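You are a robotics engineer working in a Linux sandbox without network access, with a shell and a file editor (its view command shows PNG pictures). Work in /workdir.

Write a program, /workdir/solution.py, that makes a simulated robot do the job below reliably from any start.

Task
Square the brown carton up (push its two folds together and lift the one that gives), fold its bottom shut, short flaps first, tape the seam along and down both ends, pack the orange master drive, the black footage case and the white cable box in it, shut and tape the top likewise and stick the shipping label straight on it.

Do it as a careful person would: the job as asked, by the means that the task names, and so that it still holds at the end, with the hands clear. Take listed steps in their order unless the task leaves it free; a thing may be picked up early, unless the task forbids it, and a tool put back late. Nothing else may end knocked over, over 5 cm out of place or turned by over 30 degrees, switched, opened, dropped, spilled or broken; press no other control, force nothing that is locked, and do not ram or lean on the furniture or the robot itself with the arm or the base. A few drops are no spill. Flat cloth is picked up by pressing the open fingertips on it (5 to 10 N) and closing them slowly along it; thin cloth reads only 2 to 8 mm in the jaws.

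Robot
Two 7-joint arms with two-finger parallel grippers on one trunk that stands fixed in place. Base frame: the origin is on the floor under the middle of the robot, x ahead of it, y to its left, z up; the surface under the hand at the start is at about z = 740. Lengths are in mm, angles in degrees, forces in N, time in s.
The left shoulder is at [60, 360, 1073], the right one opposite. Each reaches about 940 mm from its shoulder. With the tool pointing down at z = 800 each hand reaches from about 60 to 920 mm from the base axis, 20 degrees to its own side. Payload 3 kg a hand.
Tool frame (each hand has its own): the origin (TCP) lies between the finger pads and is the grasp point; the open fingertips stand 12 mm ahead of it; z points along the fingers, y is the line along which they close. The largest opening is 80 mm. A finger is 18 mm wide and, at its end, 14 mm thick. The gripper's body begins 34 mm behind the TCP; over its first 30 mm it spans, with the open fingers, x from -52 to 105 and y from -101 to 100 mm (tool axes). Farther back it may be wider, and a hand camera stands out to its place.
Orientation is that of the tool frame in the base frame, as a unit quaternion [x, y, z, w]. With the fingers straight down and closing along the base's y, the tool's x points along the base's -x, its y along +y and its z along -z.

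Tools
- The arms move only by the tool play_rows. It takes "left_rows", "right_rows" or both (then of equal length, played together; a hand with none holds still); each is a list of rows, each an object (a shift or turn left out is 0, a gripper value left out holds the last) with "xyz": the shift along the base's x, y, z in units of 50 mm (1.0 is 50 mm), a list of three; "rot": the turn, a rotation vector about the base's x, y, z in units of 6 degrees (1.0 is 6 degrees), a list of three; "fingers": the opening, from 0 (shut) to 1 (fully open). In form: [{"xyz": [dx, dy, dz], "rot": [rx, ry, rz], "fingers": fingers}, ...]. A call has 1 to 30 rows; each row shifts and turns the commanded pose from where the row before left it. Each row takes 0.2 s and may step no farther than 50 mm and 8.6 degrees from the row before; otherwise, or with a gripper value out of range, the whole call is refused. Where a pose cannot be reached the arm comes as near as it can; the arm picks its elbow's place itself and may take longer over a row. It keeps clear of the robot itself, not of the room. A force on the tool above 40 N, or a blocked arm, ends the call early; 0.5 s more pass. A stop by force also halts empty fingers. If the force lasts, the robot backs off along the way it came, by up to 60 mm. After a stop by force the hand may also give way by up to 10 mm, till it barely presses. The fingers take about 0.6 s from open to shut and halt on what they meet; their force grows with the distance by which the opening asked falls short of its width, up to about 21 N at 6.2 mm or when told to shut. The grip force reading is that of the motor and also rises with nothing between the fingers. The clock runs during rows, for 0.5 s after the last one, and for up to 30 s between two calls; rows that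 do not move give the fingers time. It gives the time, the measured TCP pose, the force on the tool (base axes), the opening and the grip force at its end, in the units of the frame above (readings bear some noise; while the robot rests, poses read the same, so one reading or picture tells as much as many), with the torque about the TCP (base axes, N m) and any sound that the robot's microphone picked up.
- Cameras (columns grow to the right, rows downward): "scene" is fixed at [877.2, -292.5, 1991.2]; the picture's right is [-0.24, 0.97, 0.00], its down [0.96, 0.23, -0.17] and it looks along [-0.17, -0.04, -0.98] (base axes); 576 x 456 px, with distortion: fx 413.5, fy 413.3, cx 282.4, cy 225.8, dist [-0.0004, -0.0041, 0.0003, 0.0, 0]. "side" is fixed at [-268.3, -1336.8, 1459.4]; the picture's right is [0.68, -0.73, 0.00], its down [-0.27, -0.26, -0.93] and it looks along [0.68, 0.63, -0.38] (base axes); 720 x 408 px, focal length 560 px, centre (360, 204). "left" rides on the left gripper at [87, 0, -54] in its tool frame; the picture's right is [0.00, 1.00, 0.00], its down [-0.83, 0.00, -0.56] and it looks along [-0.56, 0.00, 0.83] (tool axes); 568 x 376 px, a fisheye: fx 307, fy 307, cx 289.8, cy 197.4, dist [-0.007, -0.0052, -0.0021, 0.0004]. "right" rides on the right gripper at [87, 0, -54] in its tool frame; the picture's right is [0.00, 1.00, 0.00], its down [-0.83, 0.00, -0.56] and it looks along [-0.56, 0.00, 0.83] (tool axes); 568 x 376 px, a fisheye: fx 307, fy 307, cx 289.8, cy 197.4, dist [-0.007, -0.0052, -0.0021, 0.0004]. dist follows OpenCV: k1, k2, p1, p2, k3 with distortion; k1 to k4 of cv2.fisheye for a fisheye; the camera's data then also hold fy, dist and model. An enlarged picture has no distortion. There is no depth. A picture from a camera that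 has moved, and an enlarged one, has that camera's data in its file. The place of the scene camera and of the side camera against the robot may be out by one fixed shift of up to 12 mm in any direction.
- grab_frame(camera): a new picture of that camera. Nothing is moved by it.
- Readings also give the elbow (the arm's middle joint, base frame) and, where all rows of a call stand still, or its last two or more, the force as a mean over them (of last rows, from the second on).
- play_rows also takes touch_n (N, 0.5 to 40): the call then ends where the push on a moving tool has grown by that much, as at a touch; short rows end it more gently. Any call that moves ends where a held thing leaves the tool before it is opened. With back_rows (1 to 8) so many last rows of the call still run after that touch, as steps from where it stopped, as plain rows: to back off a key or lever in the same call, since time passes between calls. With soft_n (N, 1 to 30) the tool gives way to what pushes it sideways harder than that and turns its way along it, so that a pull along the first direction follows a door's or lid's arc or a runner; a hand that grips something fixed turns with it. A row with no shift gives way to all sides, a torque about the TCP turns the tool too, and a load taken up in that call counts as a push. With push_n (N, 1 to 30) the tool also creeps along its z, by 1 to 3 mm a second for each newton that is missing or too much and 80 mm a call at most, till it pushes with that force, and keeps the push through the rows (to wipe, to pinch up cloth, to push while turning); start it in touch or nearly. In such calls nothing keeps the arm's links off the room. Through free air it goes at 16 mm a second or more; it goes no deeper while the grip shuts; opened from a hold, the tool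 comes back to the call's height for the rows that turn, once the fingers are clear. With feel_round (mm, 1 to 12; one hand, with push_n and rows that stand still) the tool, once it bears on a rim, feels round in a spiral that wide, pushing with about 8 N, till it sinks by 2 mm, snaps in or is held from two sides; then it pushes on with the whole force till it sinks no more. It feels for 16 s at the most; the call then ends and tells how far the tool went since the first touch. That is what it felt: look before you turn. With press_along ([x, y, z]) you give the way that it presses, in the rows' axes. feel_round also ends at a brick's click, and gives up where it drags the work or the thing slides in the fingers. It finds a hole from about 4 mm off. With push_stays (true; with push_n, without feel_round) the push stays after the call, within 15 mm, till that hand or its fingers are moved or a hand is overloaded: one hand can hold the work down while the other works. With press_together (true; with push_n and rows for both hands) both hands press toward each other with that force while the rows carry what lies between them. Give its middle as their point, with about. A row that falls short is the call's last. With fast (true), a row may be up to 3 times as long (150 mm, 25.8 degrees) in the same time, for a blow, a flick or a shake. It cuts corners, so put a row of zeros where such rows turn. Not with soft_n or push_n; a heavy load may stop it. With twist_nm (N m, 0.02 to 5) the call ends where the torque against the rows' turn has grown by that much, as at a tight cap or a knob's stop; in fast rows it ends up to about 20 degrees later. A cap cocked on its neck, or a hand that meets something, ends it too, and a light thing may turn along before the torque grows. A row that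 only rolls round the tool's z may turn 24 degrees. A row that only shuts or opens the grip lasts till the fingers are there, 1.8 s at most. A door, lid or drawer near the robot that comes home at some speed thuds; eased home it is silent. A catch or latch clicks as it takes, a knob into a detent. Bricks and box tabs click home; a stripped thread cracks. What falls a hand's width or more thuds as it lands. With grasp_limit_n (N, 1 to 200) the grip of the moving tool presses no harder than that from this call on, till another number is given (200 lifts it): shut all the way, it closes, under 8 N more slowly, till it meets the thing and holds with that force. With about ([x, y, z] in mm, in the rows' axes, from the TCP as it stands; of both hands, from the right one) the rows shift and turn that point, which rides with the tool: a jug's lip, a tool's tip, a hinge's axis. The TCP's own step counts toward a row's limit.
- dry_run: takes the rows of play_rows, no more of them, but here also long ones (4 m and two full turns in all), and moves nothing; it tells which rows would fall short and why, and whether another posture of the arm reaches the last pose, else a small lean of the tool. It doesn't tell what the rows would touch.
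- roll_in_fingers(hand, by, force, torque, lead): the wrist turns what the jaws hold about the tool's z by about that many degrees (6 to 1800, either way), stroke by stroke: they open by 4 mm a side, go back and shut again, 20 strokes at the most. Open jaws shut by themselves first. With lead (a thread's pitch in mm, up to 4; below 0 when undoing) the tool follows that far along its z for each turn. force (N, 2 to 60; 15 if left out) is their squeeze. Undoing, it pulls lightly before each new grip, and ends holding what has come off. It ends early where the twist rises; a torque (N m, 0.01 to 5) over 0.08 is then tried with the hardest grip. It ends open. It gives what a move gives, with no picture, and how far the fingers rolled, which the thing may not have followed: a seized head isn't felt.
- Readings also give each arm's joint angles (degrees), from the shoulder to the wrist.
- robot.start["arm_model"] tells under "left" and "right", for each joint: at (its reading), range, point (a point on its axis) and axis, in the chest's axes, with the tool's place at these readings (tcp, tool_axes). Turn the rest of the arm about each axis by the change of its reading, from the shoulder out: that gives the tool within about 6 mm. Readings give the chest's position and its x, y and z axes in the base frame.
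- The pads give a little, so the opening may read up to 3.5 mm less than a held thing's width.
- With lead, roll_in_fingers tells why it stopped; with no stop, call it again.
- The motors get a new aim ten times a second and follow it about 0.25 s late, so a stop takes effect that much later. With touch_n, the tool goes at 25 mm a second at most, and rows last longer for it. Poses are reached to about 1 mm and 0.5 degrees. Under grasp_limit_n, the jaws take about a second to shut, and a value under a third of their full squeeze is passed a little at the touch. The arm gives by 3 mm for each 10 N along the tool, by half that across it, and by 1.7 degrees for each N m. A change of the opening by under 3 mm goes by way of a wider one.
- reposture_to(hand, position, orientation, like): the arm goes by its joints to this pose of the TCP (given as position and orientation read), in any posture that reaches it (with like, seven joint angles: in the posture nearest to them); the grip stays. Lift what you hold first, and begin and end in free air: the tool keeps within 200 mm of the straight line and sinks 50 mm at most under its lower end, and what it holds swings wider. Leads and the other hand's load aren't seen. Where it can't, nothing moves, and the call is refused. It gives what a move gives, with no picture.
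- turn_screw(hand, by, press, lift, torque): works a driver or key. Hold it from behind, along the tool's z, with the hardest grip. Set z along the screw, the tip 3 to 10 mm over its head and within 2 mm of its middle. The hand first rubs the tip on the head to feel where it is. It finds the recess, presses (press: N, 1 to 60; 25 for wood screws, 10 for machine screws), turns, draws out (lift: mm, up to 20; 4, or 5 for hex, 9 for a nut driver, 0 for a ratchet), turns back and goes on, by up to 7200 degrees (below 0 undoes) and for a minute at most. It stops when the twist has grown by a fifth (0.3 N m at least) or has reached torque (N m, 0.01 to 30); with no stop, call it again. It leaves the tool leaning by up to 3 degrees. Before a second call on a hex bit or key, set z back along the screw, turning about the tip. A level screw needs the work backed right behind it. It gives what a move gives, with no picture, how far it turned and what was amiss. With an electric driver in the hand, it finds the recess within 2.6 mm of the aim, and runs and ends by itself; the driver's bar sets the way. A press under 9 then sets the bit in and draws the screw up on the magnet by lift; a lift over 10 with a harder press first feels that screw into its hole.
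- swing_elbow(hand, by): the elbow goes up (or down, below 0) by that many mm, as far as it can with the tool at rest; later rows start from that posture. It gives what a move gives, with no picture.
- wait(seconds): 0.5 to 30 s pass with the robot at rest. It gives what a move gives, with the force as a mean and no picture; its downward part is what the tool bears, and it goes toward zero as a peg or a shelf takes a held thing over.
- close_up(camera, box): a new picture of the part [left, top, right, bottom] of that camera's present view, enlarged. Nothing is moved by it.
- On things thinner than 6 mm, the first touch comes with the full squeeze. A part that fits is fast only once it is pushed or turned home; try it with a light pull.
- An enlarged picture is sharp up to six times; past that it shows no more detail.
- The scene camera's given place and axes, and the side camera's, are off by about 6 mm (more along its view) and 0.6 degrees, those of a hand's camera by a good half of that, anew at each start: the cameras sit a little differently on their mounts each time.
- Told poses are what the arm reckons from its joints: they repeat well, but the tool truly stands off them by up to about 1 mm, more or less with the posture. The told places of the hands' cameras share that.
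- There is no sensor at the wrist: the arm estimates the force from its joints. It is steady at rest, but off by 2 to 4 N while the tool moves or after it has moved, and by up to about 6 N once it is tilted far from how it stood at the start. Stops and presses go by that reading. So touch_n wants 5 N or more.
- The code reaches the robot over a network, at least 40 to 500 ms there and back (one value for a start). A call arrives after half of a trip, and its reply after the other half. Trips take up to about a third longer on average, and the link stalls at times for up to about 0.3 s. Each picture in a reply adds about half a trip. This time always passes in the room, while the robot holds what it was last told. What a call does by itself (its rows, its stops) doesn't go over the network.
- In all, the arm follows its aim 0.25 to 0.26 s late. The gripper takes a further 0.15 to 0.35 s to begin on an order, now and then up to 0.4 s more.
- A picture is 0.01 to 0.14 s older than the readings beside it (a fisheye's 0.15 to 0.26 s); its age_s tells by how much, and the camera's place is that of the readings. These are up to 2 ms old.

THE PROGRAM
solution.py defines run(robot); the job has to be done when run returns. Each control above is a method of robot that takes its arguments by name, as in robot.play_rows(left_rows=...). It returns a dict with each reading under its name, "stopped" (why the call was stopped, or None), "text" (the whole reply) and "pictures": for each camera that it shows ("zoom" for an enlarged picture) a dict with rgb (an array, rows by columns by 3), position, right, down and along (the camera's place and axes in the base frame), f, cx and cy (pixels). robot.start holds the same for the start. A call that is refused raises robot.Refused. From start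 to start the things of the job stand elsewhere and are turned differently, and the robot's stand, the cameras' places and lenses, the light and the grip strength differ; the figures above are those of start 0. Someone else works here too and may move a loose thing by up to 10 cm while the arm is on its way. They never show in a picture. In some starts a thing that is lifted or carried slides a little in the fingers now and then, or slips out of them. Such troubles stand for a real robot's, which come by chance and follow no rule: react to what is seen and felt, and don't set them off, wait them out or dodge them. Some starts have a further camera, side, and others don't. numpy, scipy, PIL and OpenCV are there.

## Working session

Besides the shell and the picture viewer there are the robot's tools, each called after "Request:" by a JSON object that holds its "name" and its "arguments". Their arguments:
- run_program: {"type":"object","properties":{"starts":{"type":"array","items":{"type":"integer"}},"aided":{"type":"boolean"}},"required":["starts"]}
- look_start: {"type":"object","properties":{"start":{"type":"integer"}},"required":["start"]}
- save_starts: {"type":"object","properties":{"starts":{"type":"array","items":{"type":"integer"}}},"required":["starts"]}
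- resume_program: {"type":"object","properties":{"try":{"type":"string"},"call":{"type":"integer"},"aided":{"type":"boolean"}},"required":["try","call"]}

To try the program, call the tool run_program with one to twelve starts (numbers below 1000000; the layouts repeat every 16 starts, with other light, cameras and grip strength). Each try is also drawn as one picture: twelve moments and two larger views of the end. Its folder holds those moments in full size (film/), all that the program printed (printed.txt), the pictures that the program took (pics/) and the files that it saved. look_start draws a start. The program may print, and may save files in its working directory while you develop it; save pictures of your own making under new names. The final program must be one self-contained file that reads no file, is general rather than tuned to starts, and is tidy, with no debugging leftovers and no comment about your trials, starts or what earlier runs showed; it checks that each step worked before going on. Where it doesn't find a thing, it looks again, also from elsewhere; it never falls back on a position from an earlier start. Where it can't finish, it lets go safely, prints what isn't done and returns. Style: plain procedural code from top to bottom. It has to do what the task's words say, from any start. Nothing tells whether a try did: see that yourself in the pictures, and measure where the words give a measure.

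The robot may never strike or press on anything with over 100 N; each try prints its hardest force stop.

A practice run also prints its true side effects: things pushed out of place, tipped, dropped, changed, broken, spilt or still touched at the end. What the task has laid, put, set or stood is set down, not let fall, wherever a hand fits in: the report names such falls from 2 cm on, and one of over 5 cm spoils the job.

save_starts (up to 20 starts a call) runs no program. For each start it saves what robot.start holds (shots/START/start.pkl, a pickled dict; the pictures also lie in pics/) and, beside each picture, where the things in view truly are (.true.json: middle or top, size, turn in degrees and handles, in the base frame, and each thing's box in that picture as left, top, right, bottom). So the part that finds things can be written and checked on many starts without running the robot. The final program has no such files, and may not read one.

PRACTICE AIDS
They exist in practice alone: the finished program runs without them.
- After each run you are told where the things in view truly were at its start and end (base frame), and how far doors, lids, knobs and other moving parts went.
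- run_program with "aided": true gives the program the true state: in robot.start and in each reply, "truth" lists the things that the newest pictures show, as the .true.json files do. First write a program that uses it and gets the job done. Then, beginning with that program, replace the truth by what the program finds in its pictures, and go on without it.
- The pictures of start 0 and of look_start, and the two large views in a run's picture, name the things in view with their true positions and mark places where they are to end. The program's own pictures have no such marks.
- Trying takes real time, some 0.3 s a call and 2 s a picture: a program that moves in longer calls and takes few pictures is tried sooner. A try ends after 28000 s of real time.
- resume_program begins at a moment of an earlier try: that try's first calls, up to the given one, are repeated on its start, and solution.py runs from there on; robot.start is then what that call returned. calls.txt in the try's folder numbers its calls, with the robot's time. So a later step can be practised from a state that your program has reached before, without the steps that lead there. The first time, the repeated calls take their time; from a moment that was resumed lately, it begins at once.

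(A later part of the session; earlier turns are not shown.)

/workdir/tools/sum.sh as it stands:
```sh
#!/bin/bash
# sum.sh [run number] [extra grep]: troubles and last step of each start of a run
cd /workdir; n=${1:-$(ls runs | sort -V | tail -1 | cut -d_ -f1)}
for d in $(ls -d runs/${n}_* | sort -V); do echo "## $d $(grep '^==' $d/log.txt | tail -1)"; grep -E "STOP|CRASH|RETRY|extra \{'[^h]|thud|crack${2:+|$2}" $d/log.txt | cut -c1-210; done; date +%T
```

Request:
{"name": "run_program", "arguments": {"starts": [25,27,29,33,42,31,48,54,56,60], "aided": true}}

```text
start 25: the program ran to its end; ended at 1358 s after 590 calls; force stops 0; side effects: none; picture: runs/053_start25/film.png
truly, at the start (base frame, mm): brown carton middle [610.0, -265.0, 746.0], turned -51.0 degrees; orange master drive middle [420.0, -108.0, 755.0], turned 125.0 degrees; brown carton inside top [575.0, -293.0, 832.0], turned -51.0 degrees; black footage case middle [624.0, 120.0, 756.0], turned 117.0 degrees; white cable box middle [403.0, 155.0, 760.0], turned -160.0 degrees; shipping label middle [635.0, -10.0, 819.0], turned -90.0 degrees; brown carton front bottom flap middle [537.0, -325.0, 746.0], turned to 0.0 degrees (shut 90.0, open 0.0); brown carton left bottom flap middle [518.0, -295.0, 753.0], turned to 0.0 degrees (shut 90.0, open 0.0); green packing mat middle [545.0, -320.0, 742.0], turned -90.0 degrees; brown carton left wall middle [588.0, -238.0, 753.0], turned to 2.0 degrees (shut 90.0, open 0.0); brown carton back bottom flap middle [645.0, -456.0, 756.0], turned to 0.0 degrees (shut 90.0, open 0.0); brown carton back wall middle [718.0, -397.0, 756.0], turned to 178.0 degrees (shut 90.0, open 0.0); brown carton right bottom flap middle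 [670.0, -481.0, 749.0], turned to -0.0 degrees (shut 90.0, open 0.0); brown carton left top flap middle [657.0, -181.0, 753.0], turned to 0.0 degrees (shut 90.0, open 0.0); brown carton front top flap middle [683.0, -206.0, 746.0], turned to 0.0 degrees (shut 90.0, open 0.0); brown carton back top flap middle [790.0, -337.0, 756.0], turned to 0.0 degrees (shut 90.0, open 0.0)
truly, at the end (base frame, mm): brown carton middle [593.0, -380.0, 796.0], turned -180.0 degrees; orange master drive middle [594.0, -306.0, 758.0], turned -180.0 degrees; brown carton inside top [592.0, -294.0, 752.0], turned -180.0 degrees; black footage case middle [595.0, -305.0, 781.0], turned 0.0 degrees; white cable box middle [595.0, -307.0, 809.0], turned -180.0 degrees; shipping label middle [592.0, -252.0, 849.0], turned -90.0 degrees
truly, parts that move: brown carton front bottom flap turns from 90 (shut) to 0 (open) degrees: 0 at the start, -0.3 to 90.3 on the way, 90 at the end; brown carton left bottom flap turns from 90 (shut) to 0 (open) degrees: 0 at the start, 0 to 164.6 on the way, 89.7 at the end; brown carton left wall turns from 90 (shut) to 0 (open) degrees: 2 at the start, 2 to 133.9 on the way, 87.8 at the end; brown carton back bottom flap turns from 90 (shut) to 0 (open) degrees: 0 at the start, 0 to 90.3 on the way, 90 at the end; brown carton back wall turns from 90 (shut) to 0 (open) degrees: 178 at the start, 46.1 to 178 on the way, 92.2 at the end; brown carton right bottom flap turns from 90 (shut) to 0 (open) degrees: -0 at the start, -0.1 to 164.5 on the way, 89.7 at the end; brown carton left top flap turns from 90 (shut) to 0 (open) degrees: 0 at the start, 0 to 164.4 on the way, 90.5 at the end; brown carton front top flap turns from 90 (shut) to 0 (open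) degrees: 0 at the start, -0.7 to 90.3 on the way, 90.1 at the end
Could not tape the bottom: stopped in row 8 (right hand): the held thing left the tool; the commanded pose is now the measured one
Could not pack the orange master drive: stopped in row 23 (left hand): the held thing left the tool; the commanded pose is now the measured one

start 27: the program ran to its end; ended at 1101 s after 501 calls; force stops 0; side effects: none; picture: runs/053_start27/film.png
truly, at the start (base frame, mm): brown carton middle [530.0, -219.0, 746.0], turned -90.0 degrees; orange master drive middle [420.0, 216.0, 751.0], turned -93.0 degrees; brown carton inside top [486.0, -219.0, 832.0], turned -90.0 degrees; black footage case middle [410.0, 25.0, 756.0], turned 140.0 degrees; white cable box middle [531.0, 87.0, 760.0], turned 120.0 degrees; shipping label middle [636.0, 5.0, 819.0], turned -90.0 degrees; label feeder middle [662.0, 5.0, 781.0], turned -90.0 degrees; brown carton back bottom flap middle [436.0, -389.0, 756.0], turned to 0.0 degrees (shut 90.0, open 0.0); brown carton front bottom flap middle [437.0, -219.0, 746.0], turned to 0.0 degrees (shut 90.0, open 0.0); brown carton right bottom flap middle [440.0, -424.0, 749.0], turned to -0.0 degrees (shut 90.0, open 0.0); brown carton left bottom flap middle [441.0, -184.0, 753.0], turned to 0.0 degrees (shut 90.0, open 0.0); brown carton back wall middle [530.0, -389.0, 756.0], turned to 178.0 degrees (shut 90.0, open 0.0); green packing mat middle [545.0, -304.0, 742.0], turned -90.0 degrees; brown carton left wall middle [531.0, -184.0, 753.0], turned to 2.0 degrees (shut 90.0, open 0.0); brown carton right wall middle [530.0, -424.0, 749.0], turned to 2.0 degrees (shut 90.0, open 0.0); brown carton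 back top flap middle [624.0, -390.0, 756.0], turned to 0.0 degrees (shut 90.0, open 0.0)
truly, at the end (base frame, mm): brown carton middle [593.0, -366.0, 796.0], turned 180.0 degrees; orange master drive middle [593.0, -290.0, 758.0], turned 180.0 degrees; brown carton inside top [594.0, -279.0, 752.0], turned 180.0 degrees; black footage case middle [591.0, -294.0, 781.0], turned 180.0 degrees; white cable box middle [591.0, -294.0, 809.0], turned 179.0 degrees; shipping label middle [590.0, -237.0, 849.0], turned -90.0 degrees
truly, parts that move: brown carton back bottom flap turns from 90 (shut) to 0 (open) degrees: 0 at the start, 0 to 90.3 on the way, 90 at the end; brown carton front bottom flap turns from 90 (shut) to 0 (open) degrees: 0 at the start, -0.1 to 90.3 on the way, 90 at the end; brown carton right bottom flap turns from 90 (shut) to 0 (open) degrees: -0 at the start, -0 to 162.8 on the way, 89.7 at the end; brown carton left bottom flap turns from 90 (shut) to 0 (open) degrees: 0 at the start, 0 to 162.6 on the way, 89.7 at the end; brown carton back wall turns from 90 (shut) to 0 (open) degrees: 178 at the start, 46.3 to 178 on the way, 92.2 at the end; brown carton left wall turns from 90 (shut) to 0 (open) degrees: 2 at the start, 2 to 133.7 on the way, 87.8 at the end; brown carton right wall turns from 90 (shut) to 0 (open) degrees: 2 at the start, 2 to 133.7 on the way, 87.8 at the end; brown carton back top flap turns from 90 (shut) to 0 (open) degrees: 0 at the start, 0 to 90.3 on the way, 90.2 at the end
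Could not pack the orange master drive: stopped in row 7 (left hand): the held thing left the tool; the commanded pose is now the measured one

start 29: the program ran to its end; ended at 1205 s after 501 calls; force stops 0; side effects: none; picture: runs/053_start29/film.png
truly, at the start (base frame, mm): brown carton middle [507.0, -236.0, 746.0], turned -9.0 degrees; orange master drive middle [400.0, 0.0, 755.0], turned -88.0 degrees; brown carton inside top [500.0, -280.0, 832.0], turned -9.0 degrees; black footage case middle [496.0, 297.0, 752.0], turned -4.0 degrees; white cable box middle [540.0, 184.0, 760.0], turned -118.0 degrees; shipping label middle [585.0, 40.0, 819.0], turned -90.0 degrees; brown carton left wall middle [472.0, -230.0, 753.0], turned to 2.0 degrees (shut 90.0, open 0.0); brown carton left top flap middle [486.0, -142.0, 753.0], turned to 0.0 degrees (shut 90.0, open 0.0); label feeder middle [611.0, 40.0, 781.0], turned -90.0 degrees; green packing mat middle [495.0, -270.0, 742.0], turned -90.0 degrees; brown carton left bottom flap middle [458.0, -319.0, 753.0], turned to 0.0 degrees (shut 90.0, open 0.0); brown carton front top flap middle [521.0, -143.0, 746.0], turned to 0.0 degrees (shut 90.0, open 0.0); brown carton front bottom flap middle [492.0, -329.0, 746.0], turned to 0.0 degrees (shut 90.0, open 0.0); brown carton back wall middle [674.0, -262.0, 756.0], turned to 178.0 degrees (shut 90.0, open 0.0); brown carton back top flap middle [689.0, -169.0, 756.0], turned to 0.0 degrees (shut 90.0, open 0.0); brown carton back bottom flap middle [660.0, -355.0, 756.0], turned to 0.0 degrees (shut 90.0, open 0.0)
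truly, at the end (base frame, mm): brown carton middle [554.0, -367.0, 796.0], turned 180.0 degrees; orange master drive middle [553.0, -293.0, 758.0], turned 180.0 degrees; brown carton inside top [554.0, -280.0, 752.0], turned 180.0 degrees; black footage case middle [553.0, -292.0, 781.0], turned 0.0 degrees; white cable box middle [553.0, -292.0, 809.0], turned 180.0 degrees; shipping label middle [552.0, -235.0, 849.0], turned -90.0 degrees
truly, parts that move: brown carton left wall turns from 90 (shut) to 0 (open) degrees: 2 at the start, 2 to 132.7 on the way, 87.8 at the end; brown carton left top flap turns from 90 (shut) to 0 (open) degrees: 0 at the start, 0 to 162.3 on the way, 91.7 at the end; brown carton left bottom flap turns from 90 (shut) to 0 (open) degrees: 0 at the start, 0 to 160.6 on the way, 89.7 at the end; brown carton front top flap turns from 90 (shut) to 0 (open) degrees: 0 at the start, -0.7 to 90.3 on the way, 90.1 at the end; brown carton front bottom flap turns from 90 (shut) to 0 (open) degrees: 0 at the start, -0.3 to 90.3 on the way, 90 at the end; brown carton back wall turns from 90 (shut) to 0 (open) degrees: 178 at the start, 47.3 to 178 on the way, 92.2 at the end; brown carton back top flap turns from 90 (shut) to 0 (open) degrees: 0 at the start, 0 to 90.3 on the way, 90.2 at the end; brown carton back bottom flap turns from 90 (shut) to 0 (open) degrees: 0 at the start, 0 to 90.3 on the way, 90 at the end

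start 33: the program ran to its end; ended at 1129 s after 531 calls; force stops 0; side effects: none; picture: runs/053_start33/film.png
truly, at the start (base frame, mm): brown carton middle [495.0, -250.0, 746.0], turned -14.0 degrees; orange master drive middle [476.0, -9.0, 755.0], turned -83.0 degrees; brown carton inside top [485.0, -293.0, 832.0], turned -14.0 degrees; black footage case middle [528.0, 154.0, 756.0], turned -98.0 degrees; white cable box middle [438.0, 287.0, 756.0], turned 83.0 degrees; shipping label middle [585.0, 40.0, 819.0], turned -90.0 degrees; brown carton left wall middle [461.0, -242.0, 753.0], turned to 2.0 degrees (shut 90.0, open 0.0); brown carton left bottom flap middle [440.0, -329.0, 753.0], turned to 0.0 degrees (shut 90.0, open 0.0); brown carton front bottom flap middle [473.0, -341.0, 746.0], turned to 0.0 degrees (shut 90.0, open 0.0); green packing mat middle [495.0, -270.0, 742.0], turned -90.0 degrees; brown carton left top flap middle [483.0, -154.0, 753.0], turned to 0.0 degrees (shut 90.0, open 0.0); brown carton front top flap middle [518.0, -159.0, 746.0], turned to 0.0 degrees (shut 90.0, open 0.0); label feeder middle [611.0, 40.0, 781.0], turned -90.0 degrees; brown carton back wall middle [660.0, -291.0, 756.0], turned to 178.0 degrees (shut 90.0, open 0.0); brown carton back bottom flap middle [638.0, -382.0, 756.0], turned to 0.0 degrees (shut 90.0, open 0.0); brown carton back top flap middle [683.0, -200.0, 756.0], turned to 0.0 degrees (shut 90.0, open 0.0)
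truly, at the end (base frame, mm): brown carton middle [554.0, -367.0, 796.0], turned 180.0 degrees; orange master drive middle [550.0, -294.0, 758.0], turned 180.0 degrees; brown carton inside top [554.0, -280.0, 752.0], turned 180.0 degrees; black footage case middle [551.0, -294.0, 781.0], turned -180.0 degrees; white cable box middle [550.0, -294.0, 809.0], turned 0.0 degrees; shipping label middle [553.0, -237.0, 849.0], turned -90.0 degrees
truly, parts that move: brown carton left wall turns from 90 (shut) to 0 (open) degrees: 2 at the start, 2 to 133.7 on the way, 87.8 at the end; brown carton left bottom flap turns from 90 (shut) to 0 (open) degrees: 0 at the start, 0 to 162.5 on the way, 89.7 at the end; brown carton front bottom flap turns from 90 (shut) to 0 (open) degrees: 0 at the start, -0.3 to 90.4 on the way, 90 at the end; brown carton left top flap turns from 90 (shut) to 0 (open) degrees: 0 at the start, 0 to 164.3 on the way, 90.5 at the end; brown carton front top flap turns from 90 (shut) to 0 (open) degrees: 0 at the start, -0.9 to 90.3 on the way, 90.1 at the end; brown carton back wall turns from 90 (shut) to 0 (open) degrees: 178 at the start, 46.3 to 178 on the way, 92.2 at the end; brown carton back bottom flap turns from 90 (shut) to 0 (open) degrees: 0 at the start, 0 to 90.3 on the way, 90 at the end; brown carton back top flap turns from 90 (shut) to 0 (open) degrees: 0 at the start, 0 to 90.3 on the way, 90.1 at the end

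start 42: the program ran to its end; ended at 1191 s after 525 calls; force stops 0; side effects: none; picture: runs/053_start42/film.png
truly, at the start (base frame, mm): brown carton middle [573.0, -72.0, 746.0], turned -90.0 degrees; orange master drive middle [648.0, 309.0, 755.0], turned -77.0 degrees; brown carton inside top [529.0, -72.0, 832.0], turned -90.0 degrees; black footage case middle [522.0, 104.0, 756.0], turned -113.0 degrees; white cable box middle [448.0, 305.0, 760.0], turned -24.0 degrees; shipping label middle [680.0, 152.0, 819.0], turned -90.0 degrees; brown carton front top flap middle [667.0, -73.0, 746.0], turned to 0.0 degrees (shut 90.0, open 0.0); green packing mat middle [588.0, -157.0, 742.0], turned -90.0 degrees; brown carton left top flap middle [663.0, -37.0, 753.0], turned to 0.0 degrees (shut 90.0, open 0.0); brown carton back top flap middle [666.0, -242.0, 756.0], turned to 0.0 degrees (shut 90.0, open 0.0); brown carton left wall middle [573.0, -37.0, 753.0], turned to 2.0 degrees (shut 90.0, open 0.0); label feeder middle [706.0, 152.0, 781.0], turned -90.0 degrees; brown carton back wall middle [572.0, -242.0, 756.0], turned to 178.0 degrees (shut 90.0, open 0.0); brown carton front bottom flap middle [479.0, -71.0, 746.0], turned to 0.0 degrees (shut 90.0, open 0.0); brown carton left bottom flap middle [483.0, -36.0, 753.0], turned to 0.0 degrees (shut 90.0, open 0.0); brown carton back bottom flap middle [478.0, -241.0, 756.0], turned to 0.0 degrees (shut 90.0, open 0.0)
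truly, at the end (base frame, mm): brown carton middle [590.0, -367.0, 796.0], turned -157.0 degrees; orange master drive middle [559.0, -301.0, 758.0], turned -157.0 degrees; brown carton inside top [557.0, -287.0, 752.0], turned -157.0 degrees; white cable box middle [559.0, -300.0, 809.0], turned 22.0 degrees; shipping label middle [537.0, -250.0, 849.0], turned -67.0 degrees
truly, parts that move: brown carton front top flap turns from 90 (shut) to 0 (open) degrees: 0 at the start, -0.6 to 90.3 on the way, 90.1 at the end; brown carton left top flap turns from 90 (shut) to 0 (open) degrees: 0 at the start, 0 to 162.2 on the way, 91.2 at the end; brown carton back top flap turns from 90 (shut) to 0 (open) degrees: 0 at the start, -0.2 to 90.3 on the way, 90.1 at the end; brown carton left wall turns from 90 (shut) to 0 (open) degrees: 2 at the start, 2 to 132.7 on the way, 87.8 at the end; brown carton back wall turns from 90 (shut) to 0 (open) degrees: 178 at the start, 47.3 to 178 on the way, 92.2 at the end; brown carton front bottom flap turns from 90 (shut) to 0 (open) degrees: 0 at the start, -0.1 to 90.3 on the way, 90 at the end; brown carton left bottom flap turns from 90 (shut) to 0 (open) degrees: 0 at the start, 0 to 164.2 on the way, 89.7 at the end; brown carton back bottom flap turns from 90 (shut) to 0 (open) degrees: 0 at the start, 0 to 90.3 on the way, 90 at the end
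Could not tape the top: stopped in row 9 (right hand): the held thing left the tool; the commanded pose is now the measured one

start 31: the program ran to its end; ended at 999 s after 472 calls; force stops 0; side effects: none; picture: runs/053_start31/film.png
truly, at the start (base frame, mm): brown carton middle [580.0, -135.0, 746.0], turned -90.0 degrees; orange master drive middle [473.0, 257.0, 755.0], turned 100.0 degrees; brown carton inside top [535.0, -135.0, 832.0], turned -90.0 degrees; black footage case middle [466.0, 38.0, 756.0], turned -88.0 degrees; white cable box middle [635.0, 266.0, 760.0], turned -126.0 degrees; shipping label middle [685.0, 90.0, 819.0], turned -90.0 degrees; brown carton back wall middle [580.0, -305.0, 756.0], turned to 178.0 degrees (shut 90.0, open 0.0); green packing mat middle [595.0, -220.0, 742.0], turned -90.0 degrees; brown carton back bottom flap middle [486.0, -305.0, 756.0], turned to 0.0 degrees (shut 90.0, open 0.0); brown carton right wall middle [580.0, -340.0, 749.0], turned to 2.0 degrees (shut 90.0, open 0.0); brown carton back top flap middle [674.0, -305.0, 756.0], turned to 0.0 degrees (shut 90.0, open 0.0); brown carton right bottom flap middle [490.0, -340.0, 749.0], turned to -0.0 degrees (shut 90.0, open 0.0); brown carton left wall middle [580.0, -100.0, 753.0], turned to 2.0 degrees (shut 90.0, open 0.0); brown carton front bottom flap middle [486.0, -135.0, 746.0], turned to 0.0 degrees (shut 90.0, open 0.0); brown carton left bottom flap middle [490.0, -100.0, 753.0], turned to 0.0 degrees (shut 90.0, open 0.0); brown carton front top flap middle [674.0, -135.0, 746.0], turned to 0.0 degrees (shut 90.0, open 0.0)
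truly, at the end (base frame, mm): brown carton middle [595.0, -364.0, 796.0], turned -158.0 degrees; orange master drive middle [566.0, -296.0, 758.0], turned 21.0 degrees; white cable box middle [565.0, -297.0, 809.0], turned -158.0 degrees; shipping label middle [543.0, -247.0, 849.0], turned -68.0 degrees
truly, parts that move: brown carton back wall turns from 90 (shut) to 0 (open) degrees: 178 at the start, 47.5 to 178 on the way, 92.2 at the end; brown carton back bottom flap turns from 90 (shut) to 0 (open) degrees: 0 at the start, 0 to 90.3 on the way, 90 at the end; brown carton right wall turns from 90 (shut) to 0 (open) degrees: 2 at the start, 2 to 132.5 on the way, 87.8 at the end; brown carton back top flap turns from 90 (shut) to 0 (open) degrees: 0 at the start, -0.2 to 90.4 on the way, 90.2 at the end; brown carton right bottom flap turns from 90 (shut) to 0 (open) degrees: -0 at the start, -0 to 164.9 on the way, 89.7 at the end; brown carton left wall turns from 90 (shut) to 0 (open) degrees: 2 at the start, 2 to 132.5 on the way, 87.8 at the end; brown carton front bottom flap turns from 90 (shut) to 0 (open) degrees: 0 at the start, -0.4 to 90.3 on the way, 90 at the end; brown carton left bottom flap turns from 90 (shut) to 0 (open) degrees: 0 at the start, 0 to 163.9 on the way, 89.7 at the end
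Could not tape the bottom: stopped in row 8 (right hand): the held thing left the tool; the commanded pose is now the measured one
Could not tape the top: it found no way there; nothing moved

start 48: the program ran to its end; ended at 1019 s after 469 calls; force stops 0; side effects: none; picture: runs/053_start48/film.png
truly, at the start (base frame, mm): brown carton middle [622.0, -117.0, 746.0], turned -90.0 degrees; orange master drive middle [541.0, 68.0, 755.0], turned -88.0 degrees; brown carton inside top [577.0, -117.0, 832.0], turned -90.0 degrees; black footage case middle [659.0, 233.0, 756.0], turned -94.0 degrees; white cable box middle [515.0, 262.0, 760.0], turned 151.0 degrees; shipping label middle [726.0, 108.0, 819.0], turned -90.0 degrees; label feeder middle [752.0, 108.0, 781.0], turned -90.0 degrees; brown carton front bottom flap middle [528.0, -117.0, 746.0], turned to 0.0 degrees (shut 90.0, open 0.0); brown carton left bottom flap middle [532.0, -82.0, 753.0], turned to 0.0 degrees (shut 90.0, open 0.0); brown carton back bottom flap middle [528.0, -287.0, 756.0], turned to 0.0 degrees (shut 90.0, open 0.0); brown carton left wall middle [622.0, -82.0, 753.0], turned to 2.0 degrees (shut 90.0, open 0.0); green packing mat middle [637.0, -202.0, 742.0], turned -90.0 degrees; brown carton back wall middle [622.0, -287.0, 756.0], turned to 178.0 degrees (shut 90.0, open 0.0); brown carton right bottom flap middle [532.0, -322.0, 749.0], turned to -0.0 degrees (shut 90.0, open 0.0); brown carton right wall middle [622.0, -322.0, 749.0], turned to 2.0 degrees (shut 90.0, open 0.0); brown carton left top flap middle [711.0, -82.0, 753.0], turned to 0.0 degrees (shut 90.0, open 0.0)
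truly, at the end (base frame, mm): brown carton middle [616.0, -350.0, 796.0], turned -166.0 degrees; orange master drive middle [596.0, -278.0, 758.0], turned -165.0 degrees; brown carton inside top [595.0, -266.0, 752.0], turned -166.0 degrees; black footage case middle [595.0, -275.0, 781.0], turned -166.0 degrees; white cable box middle [596.0, -279.0, 809.0], turned -166.0 degrees; shipping label middle [579.0, -225.0, 849.0], turned -75.0 degrees
truly, parts that move: brown carton front bottom flap turns from 90 (shut) to 0 (open) degrees: 0 at the start, -0.4 to 90.3 on the way, 90 at the end; brown carton left bottom flap turns from 90 (shut) to 0 (open) degrees: 0 at the start, 0 to 161.7 on the way, 89.7 at the end; brown carton back bottom flap turns from 90 (shut) to 0 (open) degrees: 0 at the start, 0 to 90.3 on the way, 90 at the end; brown carton left wall turns from 90 (shut) to 0 (open) degrees: 2 at the start, 2 to 133.7 on the way, 87.8 at the end; brown carton back wall turns from 90 (shut) to 0 (open) degrees: 178 at the start, 46.3 to 178 on the way, 92.2 at the end; brown carton right bottom flap turns from 90 (shut) to 0 (open) degrees: -0 at the start, -0 to 164 on the way, 89.7 at the end; brown carton right wall turns from 90 (shut) to 0 (open) degrees: 2 at the start, 2 to 133.7 on the way, 87.8 at the end; brown carton left top flap turns from 90 (shut) to 0 (open) degrees: 0 at the start, 0 to 163.5 on the way, 90.5 at the end

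start 54: the program ran to its end; ended at 1129 s after 493 calls; force stops 0; side effects: none; picture: runs/053_start54/film.png
truly, at the start (base frame, mm): brown carton middle [622.0, -134.0, 746.0], turned -91.0 degrees; orange master drive middle [555.0, 31.0, 755.0], turned 92.0 degrees; brown carton inside top [577.0, -134.0, 832.0], turned -91.0 degrees; black footage case middle [681.0, 229.0, 756.0], turned 10.0 degrees; white cable box middle [571.0, 170.0, 760.0], turned 35.0 degrees; shipping label middle [730.0, 89.0, 819.0], turned -91.0 degrees; brown carton back bottom flap middle [526.0, -303.0, 756.0], turned to 0.0 degrees (shut 90.0, open 0.0); brown carton front bottom flap middle [528.0, -133.0, 746.0], turned to 0.0 degrees (shut 90.0, open 0.0); brown carton left bottom flap middle [532.0, -98.0, 753.0], turned to 0.0 degrees (shut 90.0, open 0.0); brown carton back wall middle [620.0, -304.0, 756.0], turned to 178.0 degrees (shut 90.0, open 0.0); brown carton right bottom flap middle [529.0, -338.0, 749.0], turned to -0.0 degrees (shut 90.0, open 0.0); green packing mat middle [636.0, -220.0, 742.0], turned -91.0 degrees; brown carton left wall middle [622.0, -99.0, 753.0], turned to 2.0 degrees (shut 90.0, open 0.0); brown carton right wall middle [619.0, -340.0, 749.0], turned to 2.0 degrees (shut 90.0, open 0.0); brown carton back top flap middle [713.0, -306.0, 756.0], turned to 0.0 degrees (shut 90.0, open 0.0); label feeder middle [756.0, 89.0, 781.0], turned -91.0 degrees
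truly, at the end (base frame, mm): brown carton middle [617.0, -352.0, 796.0], turned -165.0 degrees; orange master drive middle [596.0, -280.0, 758.0], turned 15.0 degrees; brown carton inside top [595.0, -268.0, 752.0], turned -165.0 degrees; black footage case middle [596.0, -281.0, 781.0], turned 15.0 degrees; white cable box middle [596.0, -280.0, 809.0], turned 15.0 degrees; shipping label middle [581.0, -227.0, 849.0], turned -75.0 degrees
truly, parts that move: brown carton back bottom flap turns from 90 (shut) to 0 (open) degrees: 0 at the start, 0 to 90.3 on the way, 90 at the end; brown carton front bottom flap turns from 90 (shut) to 0 (open) degrees: 0 at the start, -0.2 to 90.3 on the way, 90 at the end; brown carton left bottom flap turns from 90 (shut) to 0 (open) degrees: 0 at the start, 0 to 163.5 on the way, 89.7 at the end; brown carton back wall turns from 90 (shut) to 0 (open) degrees: 178 at the start, 47.7 to 178 on the way, 92.2 at the end; brown carton right bottom flap turns from 90 (shut) to 0 (open) degrees: -0 at the start, -0 to 161.8 on the way, 89.7 at the end; brown carton left wall turns from 90 (shut) to 0 (open) degrees: 2 at the start, 2 to 132.3 on the way, 87.8 at the end; brown carton right wall turns from 90 (shut) to 0 (open) degrees: 2 at the start, 2 to 132.3 on the way, 87.8 at the end; brown carton back top flap turns from 90 (shut) to 0 (open) degrees: 0 at the start, -0.1 to 90.3 on the way, 90.1 at the end

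start 56: the program ran to its end; ended at 1067 s after 460 calls; force stops 0; side effects: none; picture: runs/053_start56/film.png
truly, at the start (base frame, mm): brown carton middle [580.0, -85.0, 746.0], turned -90.0 degrees; orange master drive middle [551.0, 86.0, 755.0], turned -73.0 degrees; brown carton inside top [535.0, -85.0, 832.0], turned -90.0 degrees; black footage case middle [429.0, 150.0, 756.0], turned 177.0 degrees; white cable box middle [518.0, 364.0, 758.0], turned -146.0 degrees; shipping label middle [685.0, 140.0, 819.0], turned -90.0 degrees; label feeder middle [711.0, 140.0, 781.0], turned -90.0 degrees; brown carton back wall middle [580.0, -255.0, 756.0], turned to 178.0 degrees (shut 90.0, open 0.0); green packing mat middle [595.0, -170.0, 742.0], turned -90.0 degrees; brown carton back bottom flap middle [486.0, -255.0, 756.0], turned to 0.0 degrees (shut 90.0, open 0.0); brown carton left wall middle [580.0, -50.0, 753.0], turned to 2.0 degrees (shut 90.0, open 0.0); brown carton front bottom flap middle [486.0, -85.0, 746.0], turned to 0.0 degrees (shut 90.0, open 0.0); brown carton left bottom flap middle [490.0, -50.0, 753.0], turned to 0.0 degrees (shut 90.0, open 0.0); brown carton right wall middle [580.0, -290.0, 749.0], turned to 2.0 degrees (shut 90.0, open 0.0); brown carton back top flap middle [674.0, -255.0, 756.0], turned to 0.0 degrees (shut 90.0, open 0.0); brown carton front top flap middle [674.0, -85.0, 746.0], turned to 0.0 degrees (shut 90.0, open 0.0)
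truly, at the end (base frame, mm): brown carton middle [596.0, -364.0, 796.0], turned -159.0 degrees; orange master drive middle [566.0, -294.0, 758.0], turned -159.0 degrees; brown carton inside top [564.0, -283.0, 752.0], turned -159.0 degrees; black footage case middle [568.0, -296.0, 781.0], turned -159.0 degrees; white cable box middle [565.0, -294.0, 809.0], turned -159.0 degrees; shipping label middle [548.0, -246.0, 849.0], turned -71.0 degrees
truly, parts that move: brown carton back wall turns from 90 (shut) to 0 (open) degrees: 178 at the start, 47.5 to 178 on the way, 92.2 at the end; brown carton back bottom flap turns from 90 (shut) to 0 (open) degrees: 0 at the start, 0 to 90.3 on the way, 90 at the end; brown carton left wall turns from 90 (shut) to 0 (open) degrees: 2 at the start, 2 to 132.5 on the way, 87.8 at the end; brown carton front bottom flap turns from 90 (shut) to 0 (open) degrees: 0 at the start, -0.3 to 90.3 on the way, 90 at the end; brown carton left bottom flap turns from 90 (shut) to 0 (open) degrees: 0 at the start, 0 to 164.7 on the way, 89.7 at the end; brown carton right wall turns from 90 (shut) to 0 (open) degrees: 2 at the start, 2 to 132.5 on the way, 87.8 at the end; brown carton back top flap turns from 90 (shut) to 0 (open) degrees: 0 at the start, 0 to 90.3 on the way, 90.1 at the end; brown carton front top flap turns from 90 (shut) to 0 (open) degrees: 0 at the start, -0.3 to 90.3 on the way, 90.1 at the end

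start 60: the program ran to its end; ended at 1014 s after 473 calls; force stops 0; side effects: none; picture: runs/053_start60/film.png
truly, at the start (base frame, mm): brown carton middle [524.0, -184.0, 746.0], turned -89.0 degrees; orange master drive middle [402.0, 207.0, 755.0], turned 103.0 degrees; brown carton inside top [480.0, -184.0, 832.0], turned -89.0 degrees; black footage case middle [546.0, 74.0, 756.0], turned -176.0 degrees; white cable box middle [525.0, 248.0, 758.0], turned -147.0 degrees; shipping label middle [627.0, 42.0, 819.0], turned -89.0 degrees; label feeder middle [653.0, 43.0, 781.0], turned -89.0 degrees; brown carton back wall middle [526.0, -354.0, 756.0], turned to 178.0 degrees (shut 90.0, open 0.0); brown carton back bottom flap middle [432.0, -355.0, 756.0], turned to 0.0 degrees (shut 90.0, open 0.0); green packing mat middle [540.0, -268.0, 742.0], turned -89.0 degrees; brown carton front bottom flap middle [430.0, -185.0, 746.0], turned to 0.0 degrees (shut 90.0, open 0.0); brown carton right wall middle [526.0, -389.0, 749.0], turned to 2.0 degrees (shut 90.0, open 0.0); brown carton right bottom flap middle [436.0, -390.0, 749.0], turned to -0.0 degrees (shut 90.0, open 0.0); brown carton left wall middle [524.0, -149.0, 753.0], turned to 2.0 degrees (shut 90.0, open 0.0); brown carton left bottom flap middle [434.0, -150.0, 753.0], turned to 0.0 degrees (shut 90.0, open 0.0); brown carton back top flap middle [620.0, -353.0, 756.0], turned to 0.0 degrees (shut 90.0, open 0.0)
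truly, at the end (base frame, mm): brown carton middle [593.0, -365.0, 796.0], turned 180.0 degrees; orange master drive middle [593.0, -293.0, 758.0], turned 0.0 degrees; brown carton inside top [594.0, -278.0, 752.0], turned 180.0 degrees; black footage case middle [593.0, -293.0, 781.0], turned 180.0 degrees; white cable box middle [592.0, -292.0, 809.0], turned -180.0 degrees; shipping label middle [591.0, -236.0, 849.0], turned -90.0 degrees
truly, parts that move: brown carton back wall turns from 90 (shut) to 0 (open) degrees: 178 at the start, 47.8 to 178 on the way, 92.2 at the end; brown carton back bottom flap turns from 90 (shut) to 0 (open) degrees: 0 at the start, 0 to 90.3 on the way, 90 at the end; brown carton front bottom flap turns from 90 (shut) to 0 (open) degrees: 0 at the start, 0 to 90.3 on the way, 90 at the end; brown carton right wall turns from 90 (shut) to 0 (open) degrees: 2 at the start, 2 to 132.2 on the way, 87.8 at the end; brown carton right bottom flap turns from 90 (shut) to 0 (open) degrees: -0 at the start, -0 to 161.8 on the way, 89.7 at the end; brown carton left wall turns from 90 (shut) to 0 (open) degrees: 2 at the start, 2 to 132.2 on the way, 87.8 at the end; brown carton left bottom flap turns from 90 (shut) to 0 (open) degrees: 0 at the start, 0 to 162.4 on the way, 89.7 at the end; brown carton back top flap turns from 90 (shut) to 0 (open) degrees: 0 at the start, 0 to 90.3 on the way, 90.1 at the end
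```

```bash
cd /workdir && tools/sum.sh 053 "tape end|^heard|FLIP|label match|rips|LOW|LOOK|fetch"
```

```text
## runs/053_start25 == 11 stick the label on [call 528] t=1221.3 real=1339
   [34] extra {'left hand out of reach, approached as far as the arm can': 'row 1'}
   [106] FLIP left q-164,86,126,134,-60,112,53 at 149,739,1120
   [133] STOP stopped in row 1 (right hand): the held thing left the tool; the commanded pose is now the measured one
heard rrrrrrrrrrrrr
rips 0 snaps 1
   [211] extra {'heard': 'thud'}
   [211] STOP stopped in row 8 (right hand): the held thing left the tool; the commanded pose is now the measured one
RETRY [211] Unfinished('stopped in row 8 (right hand): the held thing left the tool; the commanded pose is now the measured one') require:113 < move:168 < go:174 < put_back:249 < run_tape:1251 < tape_seam:1287 
   tape end -1 0.36 along 0.46
   tape end 1 0.33
   [276] extra {'left hand out of reach, approached as far as the arm can': 'row 1'}
   [278] STOP stopped in row 23 (left hand): the held thing left the tool; the commanded pose is now the measured one
RETRY [278] Unfinished('stopped in row 23 (left hand): the held thing left the tool; the commanded pose is now the measured one') require:113 < move:168 < go:174 < carry_item:1341 < move_item_aside:1395 < pack_
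   [300] extra {'left hand out of reach, approached as far as the arm can': 'row 1'}
   [337] extra {'left hand out of reach, approached as far as the arm can': 'row 1'}
   [375] extra {'left hand out of reach, approached as far as the arm can': 'row 1'}
   [397] extra {'left hand out of reach, approached as far as the arm can': 'row 1'}
heard rrrrrrrrrrrrrr
rips 0 snaps 1
   [505] STOP stopped in row 1 (right hand): the held thing left the tool; the commanded pose is now the measured one
   tape end -1 0.48 along 0.64
   tape end 1 0.60
label match 0.96 0
## runs/053_start27 == 11 stick the label on [call 439] t=973.1 real=1098
   [47] FLIP left q-164,86,126,134,-60,111,53 at 150,740,1118
heard rrrrrrrrrrrrrrr
rips 0 snaps 1
   tape end -1 0.37 along 0.56
   tape end 1 0.38
   [224] STOP stopped in row 7 (left hand): the held thing left the tool; the commanded pose is now the measured one
RETRY [224] Unfinished('stopped in row 7 (left hand): the held thing left the tool; the commanded pose is now the measured one') require:113 < move:168 < go:174 < carry_item:1336 < pack_item:1468 < succeeds:160
   [253] extra {'left hand out of reach, approached as far as the arm can': 'row 1'}
   [276] extra {'left hand out of reach, approached as far as the arm can': 'row 1'}
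   [312] extra {'left hand out of reach, approached as far as the arm can': 'row 1'}
   [345] STOP stopped in row 1 (right hand): the held thing left the tool; the commanded pose is now the measured one
heard rrrrrrrrrrrrrr
rips 0 snaps 1
   tape end -1 0.38 along 0.30
   tape end 1 0.66
label match 0.98 0
## runs/053_start29 == 11 stick the label on [call 439] t=1059.0 real=1178
   [36] FLIP left q-164,85,126,134,-60,112,53 at 152,740,1121
   [83] FLIP left q-164,86,126,134,-60,112,53 at 150,739,1119
   [115] STOP stopped in row 1 (left hand): the held thing left the tool; the commanded pose is now the measured one
heard rrrrrrrrrrrrrr
rips 0 snaps 1
   tape end -1 0.35 along 0.48
   tape end 1 0.40
   [267] extra {'left hand out of reach, approached as far as the arm can': 'row 1'}
   [290] extra {'left hand out of reach, approached as far as the arm can': 'row 1'}
   [312] extra {'left hand out of reach, approached as far as the arm can': 'row 1'}
heard rrrrrrrrrrrrrrr
rips 0 snaps 1
   tape end -1 0.41 along 0.27
   tape end 1 0.68
label match 0.95 0
## runs/053_start31 == 11 stick the label on [call 424] t=907.5 real=1100
   [46] FLIP left q-164,85,126,134,-60,112,52 at 150,740,1119
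   [73] STOP stopped in row 1 (right hand): the held thing left the tool; the commanded pose is now the measured one
   [127] STOP stopped in row 8 (right hand): the held thing left the tool; the commanded pose is now the measured one
RETRY [127] Unfinished('stopped in row 8 (right hand): the held thing left the tool; the commanded pose is now the measured one') require:113 < move:168 < go:174 < take_gun:1178 < run_tape:1202 < tape_seam:1287
heard rrrrrrrrrrrrrrr
rips 0 snaps 1
   tape end -1 0.56 along 0.32
   tape end 1 0.26
   [247] extra {'left hand out of reach, approached as far as the arm can': 'row 1'}
   [270] extra {'left hand out of reach, approached as far as the arm can': 'row 1'}
   [292] extra {'left hand out of reach, approached as far as the arm can': 'row 1'}
   [321] STOP stopped in row 1 (right hand): the held thing left the tool; the commanded pose is now the measured one
   [340] FLIP right q-82,27,86,126,-33,56,1 at 591,-365,992
heard rrrrrrrrrrrrrrr
rips 0 snaps 1
RETRY [397] Refused('it found no way there; nothing moved') _answer:53 < call:67 < call:103 < reposture:191 < put_back:248 < run_tape:1251 < tape_seam:1287 < succeeds:1603
   tape end -1 0.53 along 0.22
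   tape end 1 0.63
label match 0.98 0
## runs/053_start33 == 11 stick the label on [call 469] t=1000.8 real=1140
   [35] FLIP left q-164,86,126,134,-60,112,53 at 151,739,1120
   [82] FLIP left q-164,86,126,134,-60,112,53 at 148,740,1120
heard rrrrrrrrrrrrrr
rips 0 snaps 1
   tape end -1 0.31 along 0.14
   tape end 1 0.40
   [277] extra {'left hand out of reach, approached as far as the arm can': 'row 1'}
   [315] extra {'left hand out of reach, approached as far as the arm can': 'row 1'}
   [337] extra {'left hand out of reach, approached as far as the arm can': 'row 1'}
   [366] STOP stopped in row 1 (right hand): the held thing left the tool; the commanded pose is now the measured one
heard rrrrrrrrrrrrrrr
rips 0 snaps 1
   tape end -1 0.43 along 0.19
   tape end 1 0.68
label match 0.98 0
## runs/053_start42 == 11 stick the label on [call 478] t=1090.8 real=1219
   [56] FLIP left q-57,45,88,138,-16,20,-54 at 500,16,1010
heard rrrrrrrrrrrrrrr
rips 0 snaps 1
   tape end -1 0.53 along 0.32
   tape end 1 0.29
   [262] extra {'left hand out of reach, approached as far as the arm can': 'row 1'}
   [285] extra {'left hand out of reach, approached as far as the arm can': 'row 1'}
   [307] extra {'left hand out of reach, approached as far as the arm can': 'row 1'}
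   [351] FLIP right q-86,-12,106,141,20,38,76 at 513,-208,913
   [390] STOP stopped in row 9 (right hand): the held thing left the tool; the commanded pose is now the measured one
RETRY [390] Unfinished('stopped in row 9 (right hand): the held thing left the tool; the commanded pose is now the measured one') require:113 < move:168 < go:174 < take_gun:1178 < run_tape:1202 < tape_seam:1287
fetch (0, 0) 0 0 12
heard rrrrrrrrrrrrrrr
rips 0 snaps 1
   tape end -1 0.47 along 0.27
   tape end 1 0.62
label match 0.99 0
## runs/053_start48 == 11 stick the label on [call 422] t=921.7 real=1050
   [46] FLIP left q-164,86,126,134,-60,112,53 at 149,739,1120
   [73] STOP stopped in row 1 (right hand): the held thing left the tool; the commanded pose is now the measured one
heard rrrrrrrrrrrrrr
rips 0 snaps 1
   tape end -1 0.53 along 0.34
   tape end 1 0.23
   [230] extra {'left hand out of reach, approached as far as the arm can': 'row 1'}
   [268] extra {'left hand out of reach, approached as far as the arm can': 'row 1'}
   [290] extra {'left hand out of reach, approached as far as the arm can': 'row 1'}
   [339] FLIP right q-164,86,126,134,-60,112,52 at 149,-740,1121
heard rrrrrrrrrrrrrrrr
rips 0 snaps 1
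   tape end -1 0.53 along 0.35
   tape end 1 0.54
label match 0.96 1
## runs/053_start54 == 11 stick the label on [call 446] t=1027.2 real=1144
   [64] FLIP left q-164,85,126,134,-60,112,53 at 151,740,1121
   [91] STOP stopped in row 1 (left hand): the held thing left the tool; the commanded pose is now the measured one
heard rrrrrrrrrrrrrr
rips 0 snaps 1
   tape end -1 0.50 along 0.33
   tape end 1 0.24
   [232] extra {'left hand out of reach, approached as far as the arm can': 'row 1'}
   [269] extra {'left hand out of reach, approached as far as the arm can': 'row 1'}
   [292] extra {'left hand out of reach, approached as far as the arm can': 'row 1'}
   [314] extra {'left hand out of reach, approached as far as the arm can': 'row 1'}
   [343] STOP stopped in row 1 (right hand): the held thing left the tool; the commanded pose is now the measured one
   [363] FLIP right q-163,85,126,134,-60,112,53 at 152,-740,1121
heard rrrrrrrrrrrrrr
rips 0 snaps 1
   tape end -1 0.54 along 0.32
   tape end 1 0.61
label match 0.98 0
## runs/053_start56 == 11 stick the label on [call 413] t=966.7 real=1119
   [56] FLIP left q-54,45,87,136,-18,20,-51 at 505,4,1011
   [94] STOP stopped in row 1 (left hand): the held thing left the tool; the commanded pose is now the measured one
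heard rrrrrrrrrrrrr
rips 0 snaps 1
   tape end -1 0.54 along 0.52
   tape end 1 0.28
   [241] extra {'left hand out of reach, approached as far as the arm can': 'row 1'}
   [264] extra {'left hand out of reach, approached as far as the arm can': 'row 1'}
   [286] extra {'left hand out of reach, approached as far as the arm can': 'row 1'}
   [315] STOP stopped in row 1 (right hand): the held thing left the tool; the commanded pose is now the measured one
   [330] FLIP right q-87,-10,105,142,17,37,78 at 513,-219,914
heard rrrrrrrrrrrrrr
rips 0 snaps 1
   tape end -1 0.56 along 0.44
   tape end 1 0.63
label match 0.97 -3
## runs/053_start60 == 11 stick the label on [call 411] t=883.4 real=1031
   [46] FLIP left q-164,86,126,134,-60,112,53 at 150,739,1119
heard rrrrrrrrrrrrrrr
rips 0 snaps 1
   tape end -1 0.49 along 0.11
   tape end 1 0.32
   [224] extra {'left hand out of reach, approached as far as the arm can': 'row 1'}
   [262] extra {'left hand out of reach, approached as far as the arm can': 'row 1'}
   [284] extra {'left hand out of reach, approached as far as the arm can': 'row 1'}
heard rrrrrrrrrrrrrrr
rips 0 snaps 1
   tape end -1 0.56 along 0.36
   tape end 1 0.64
label match 0.96 1
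00:06:09
```

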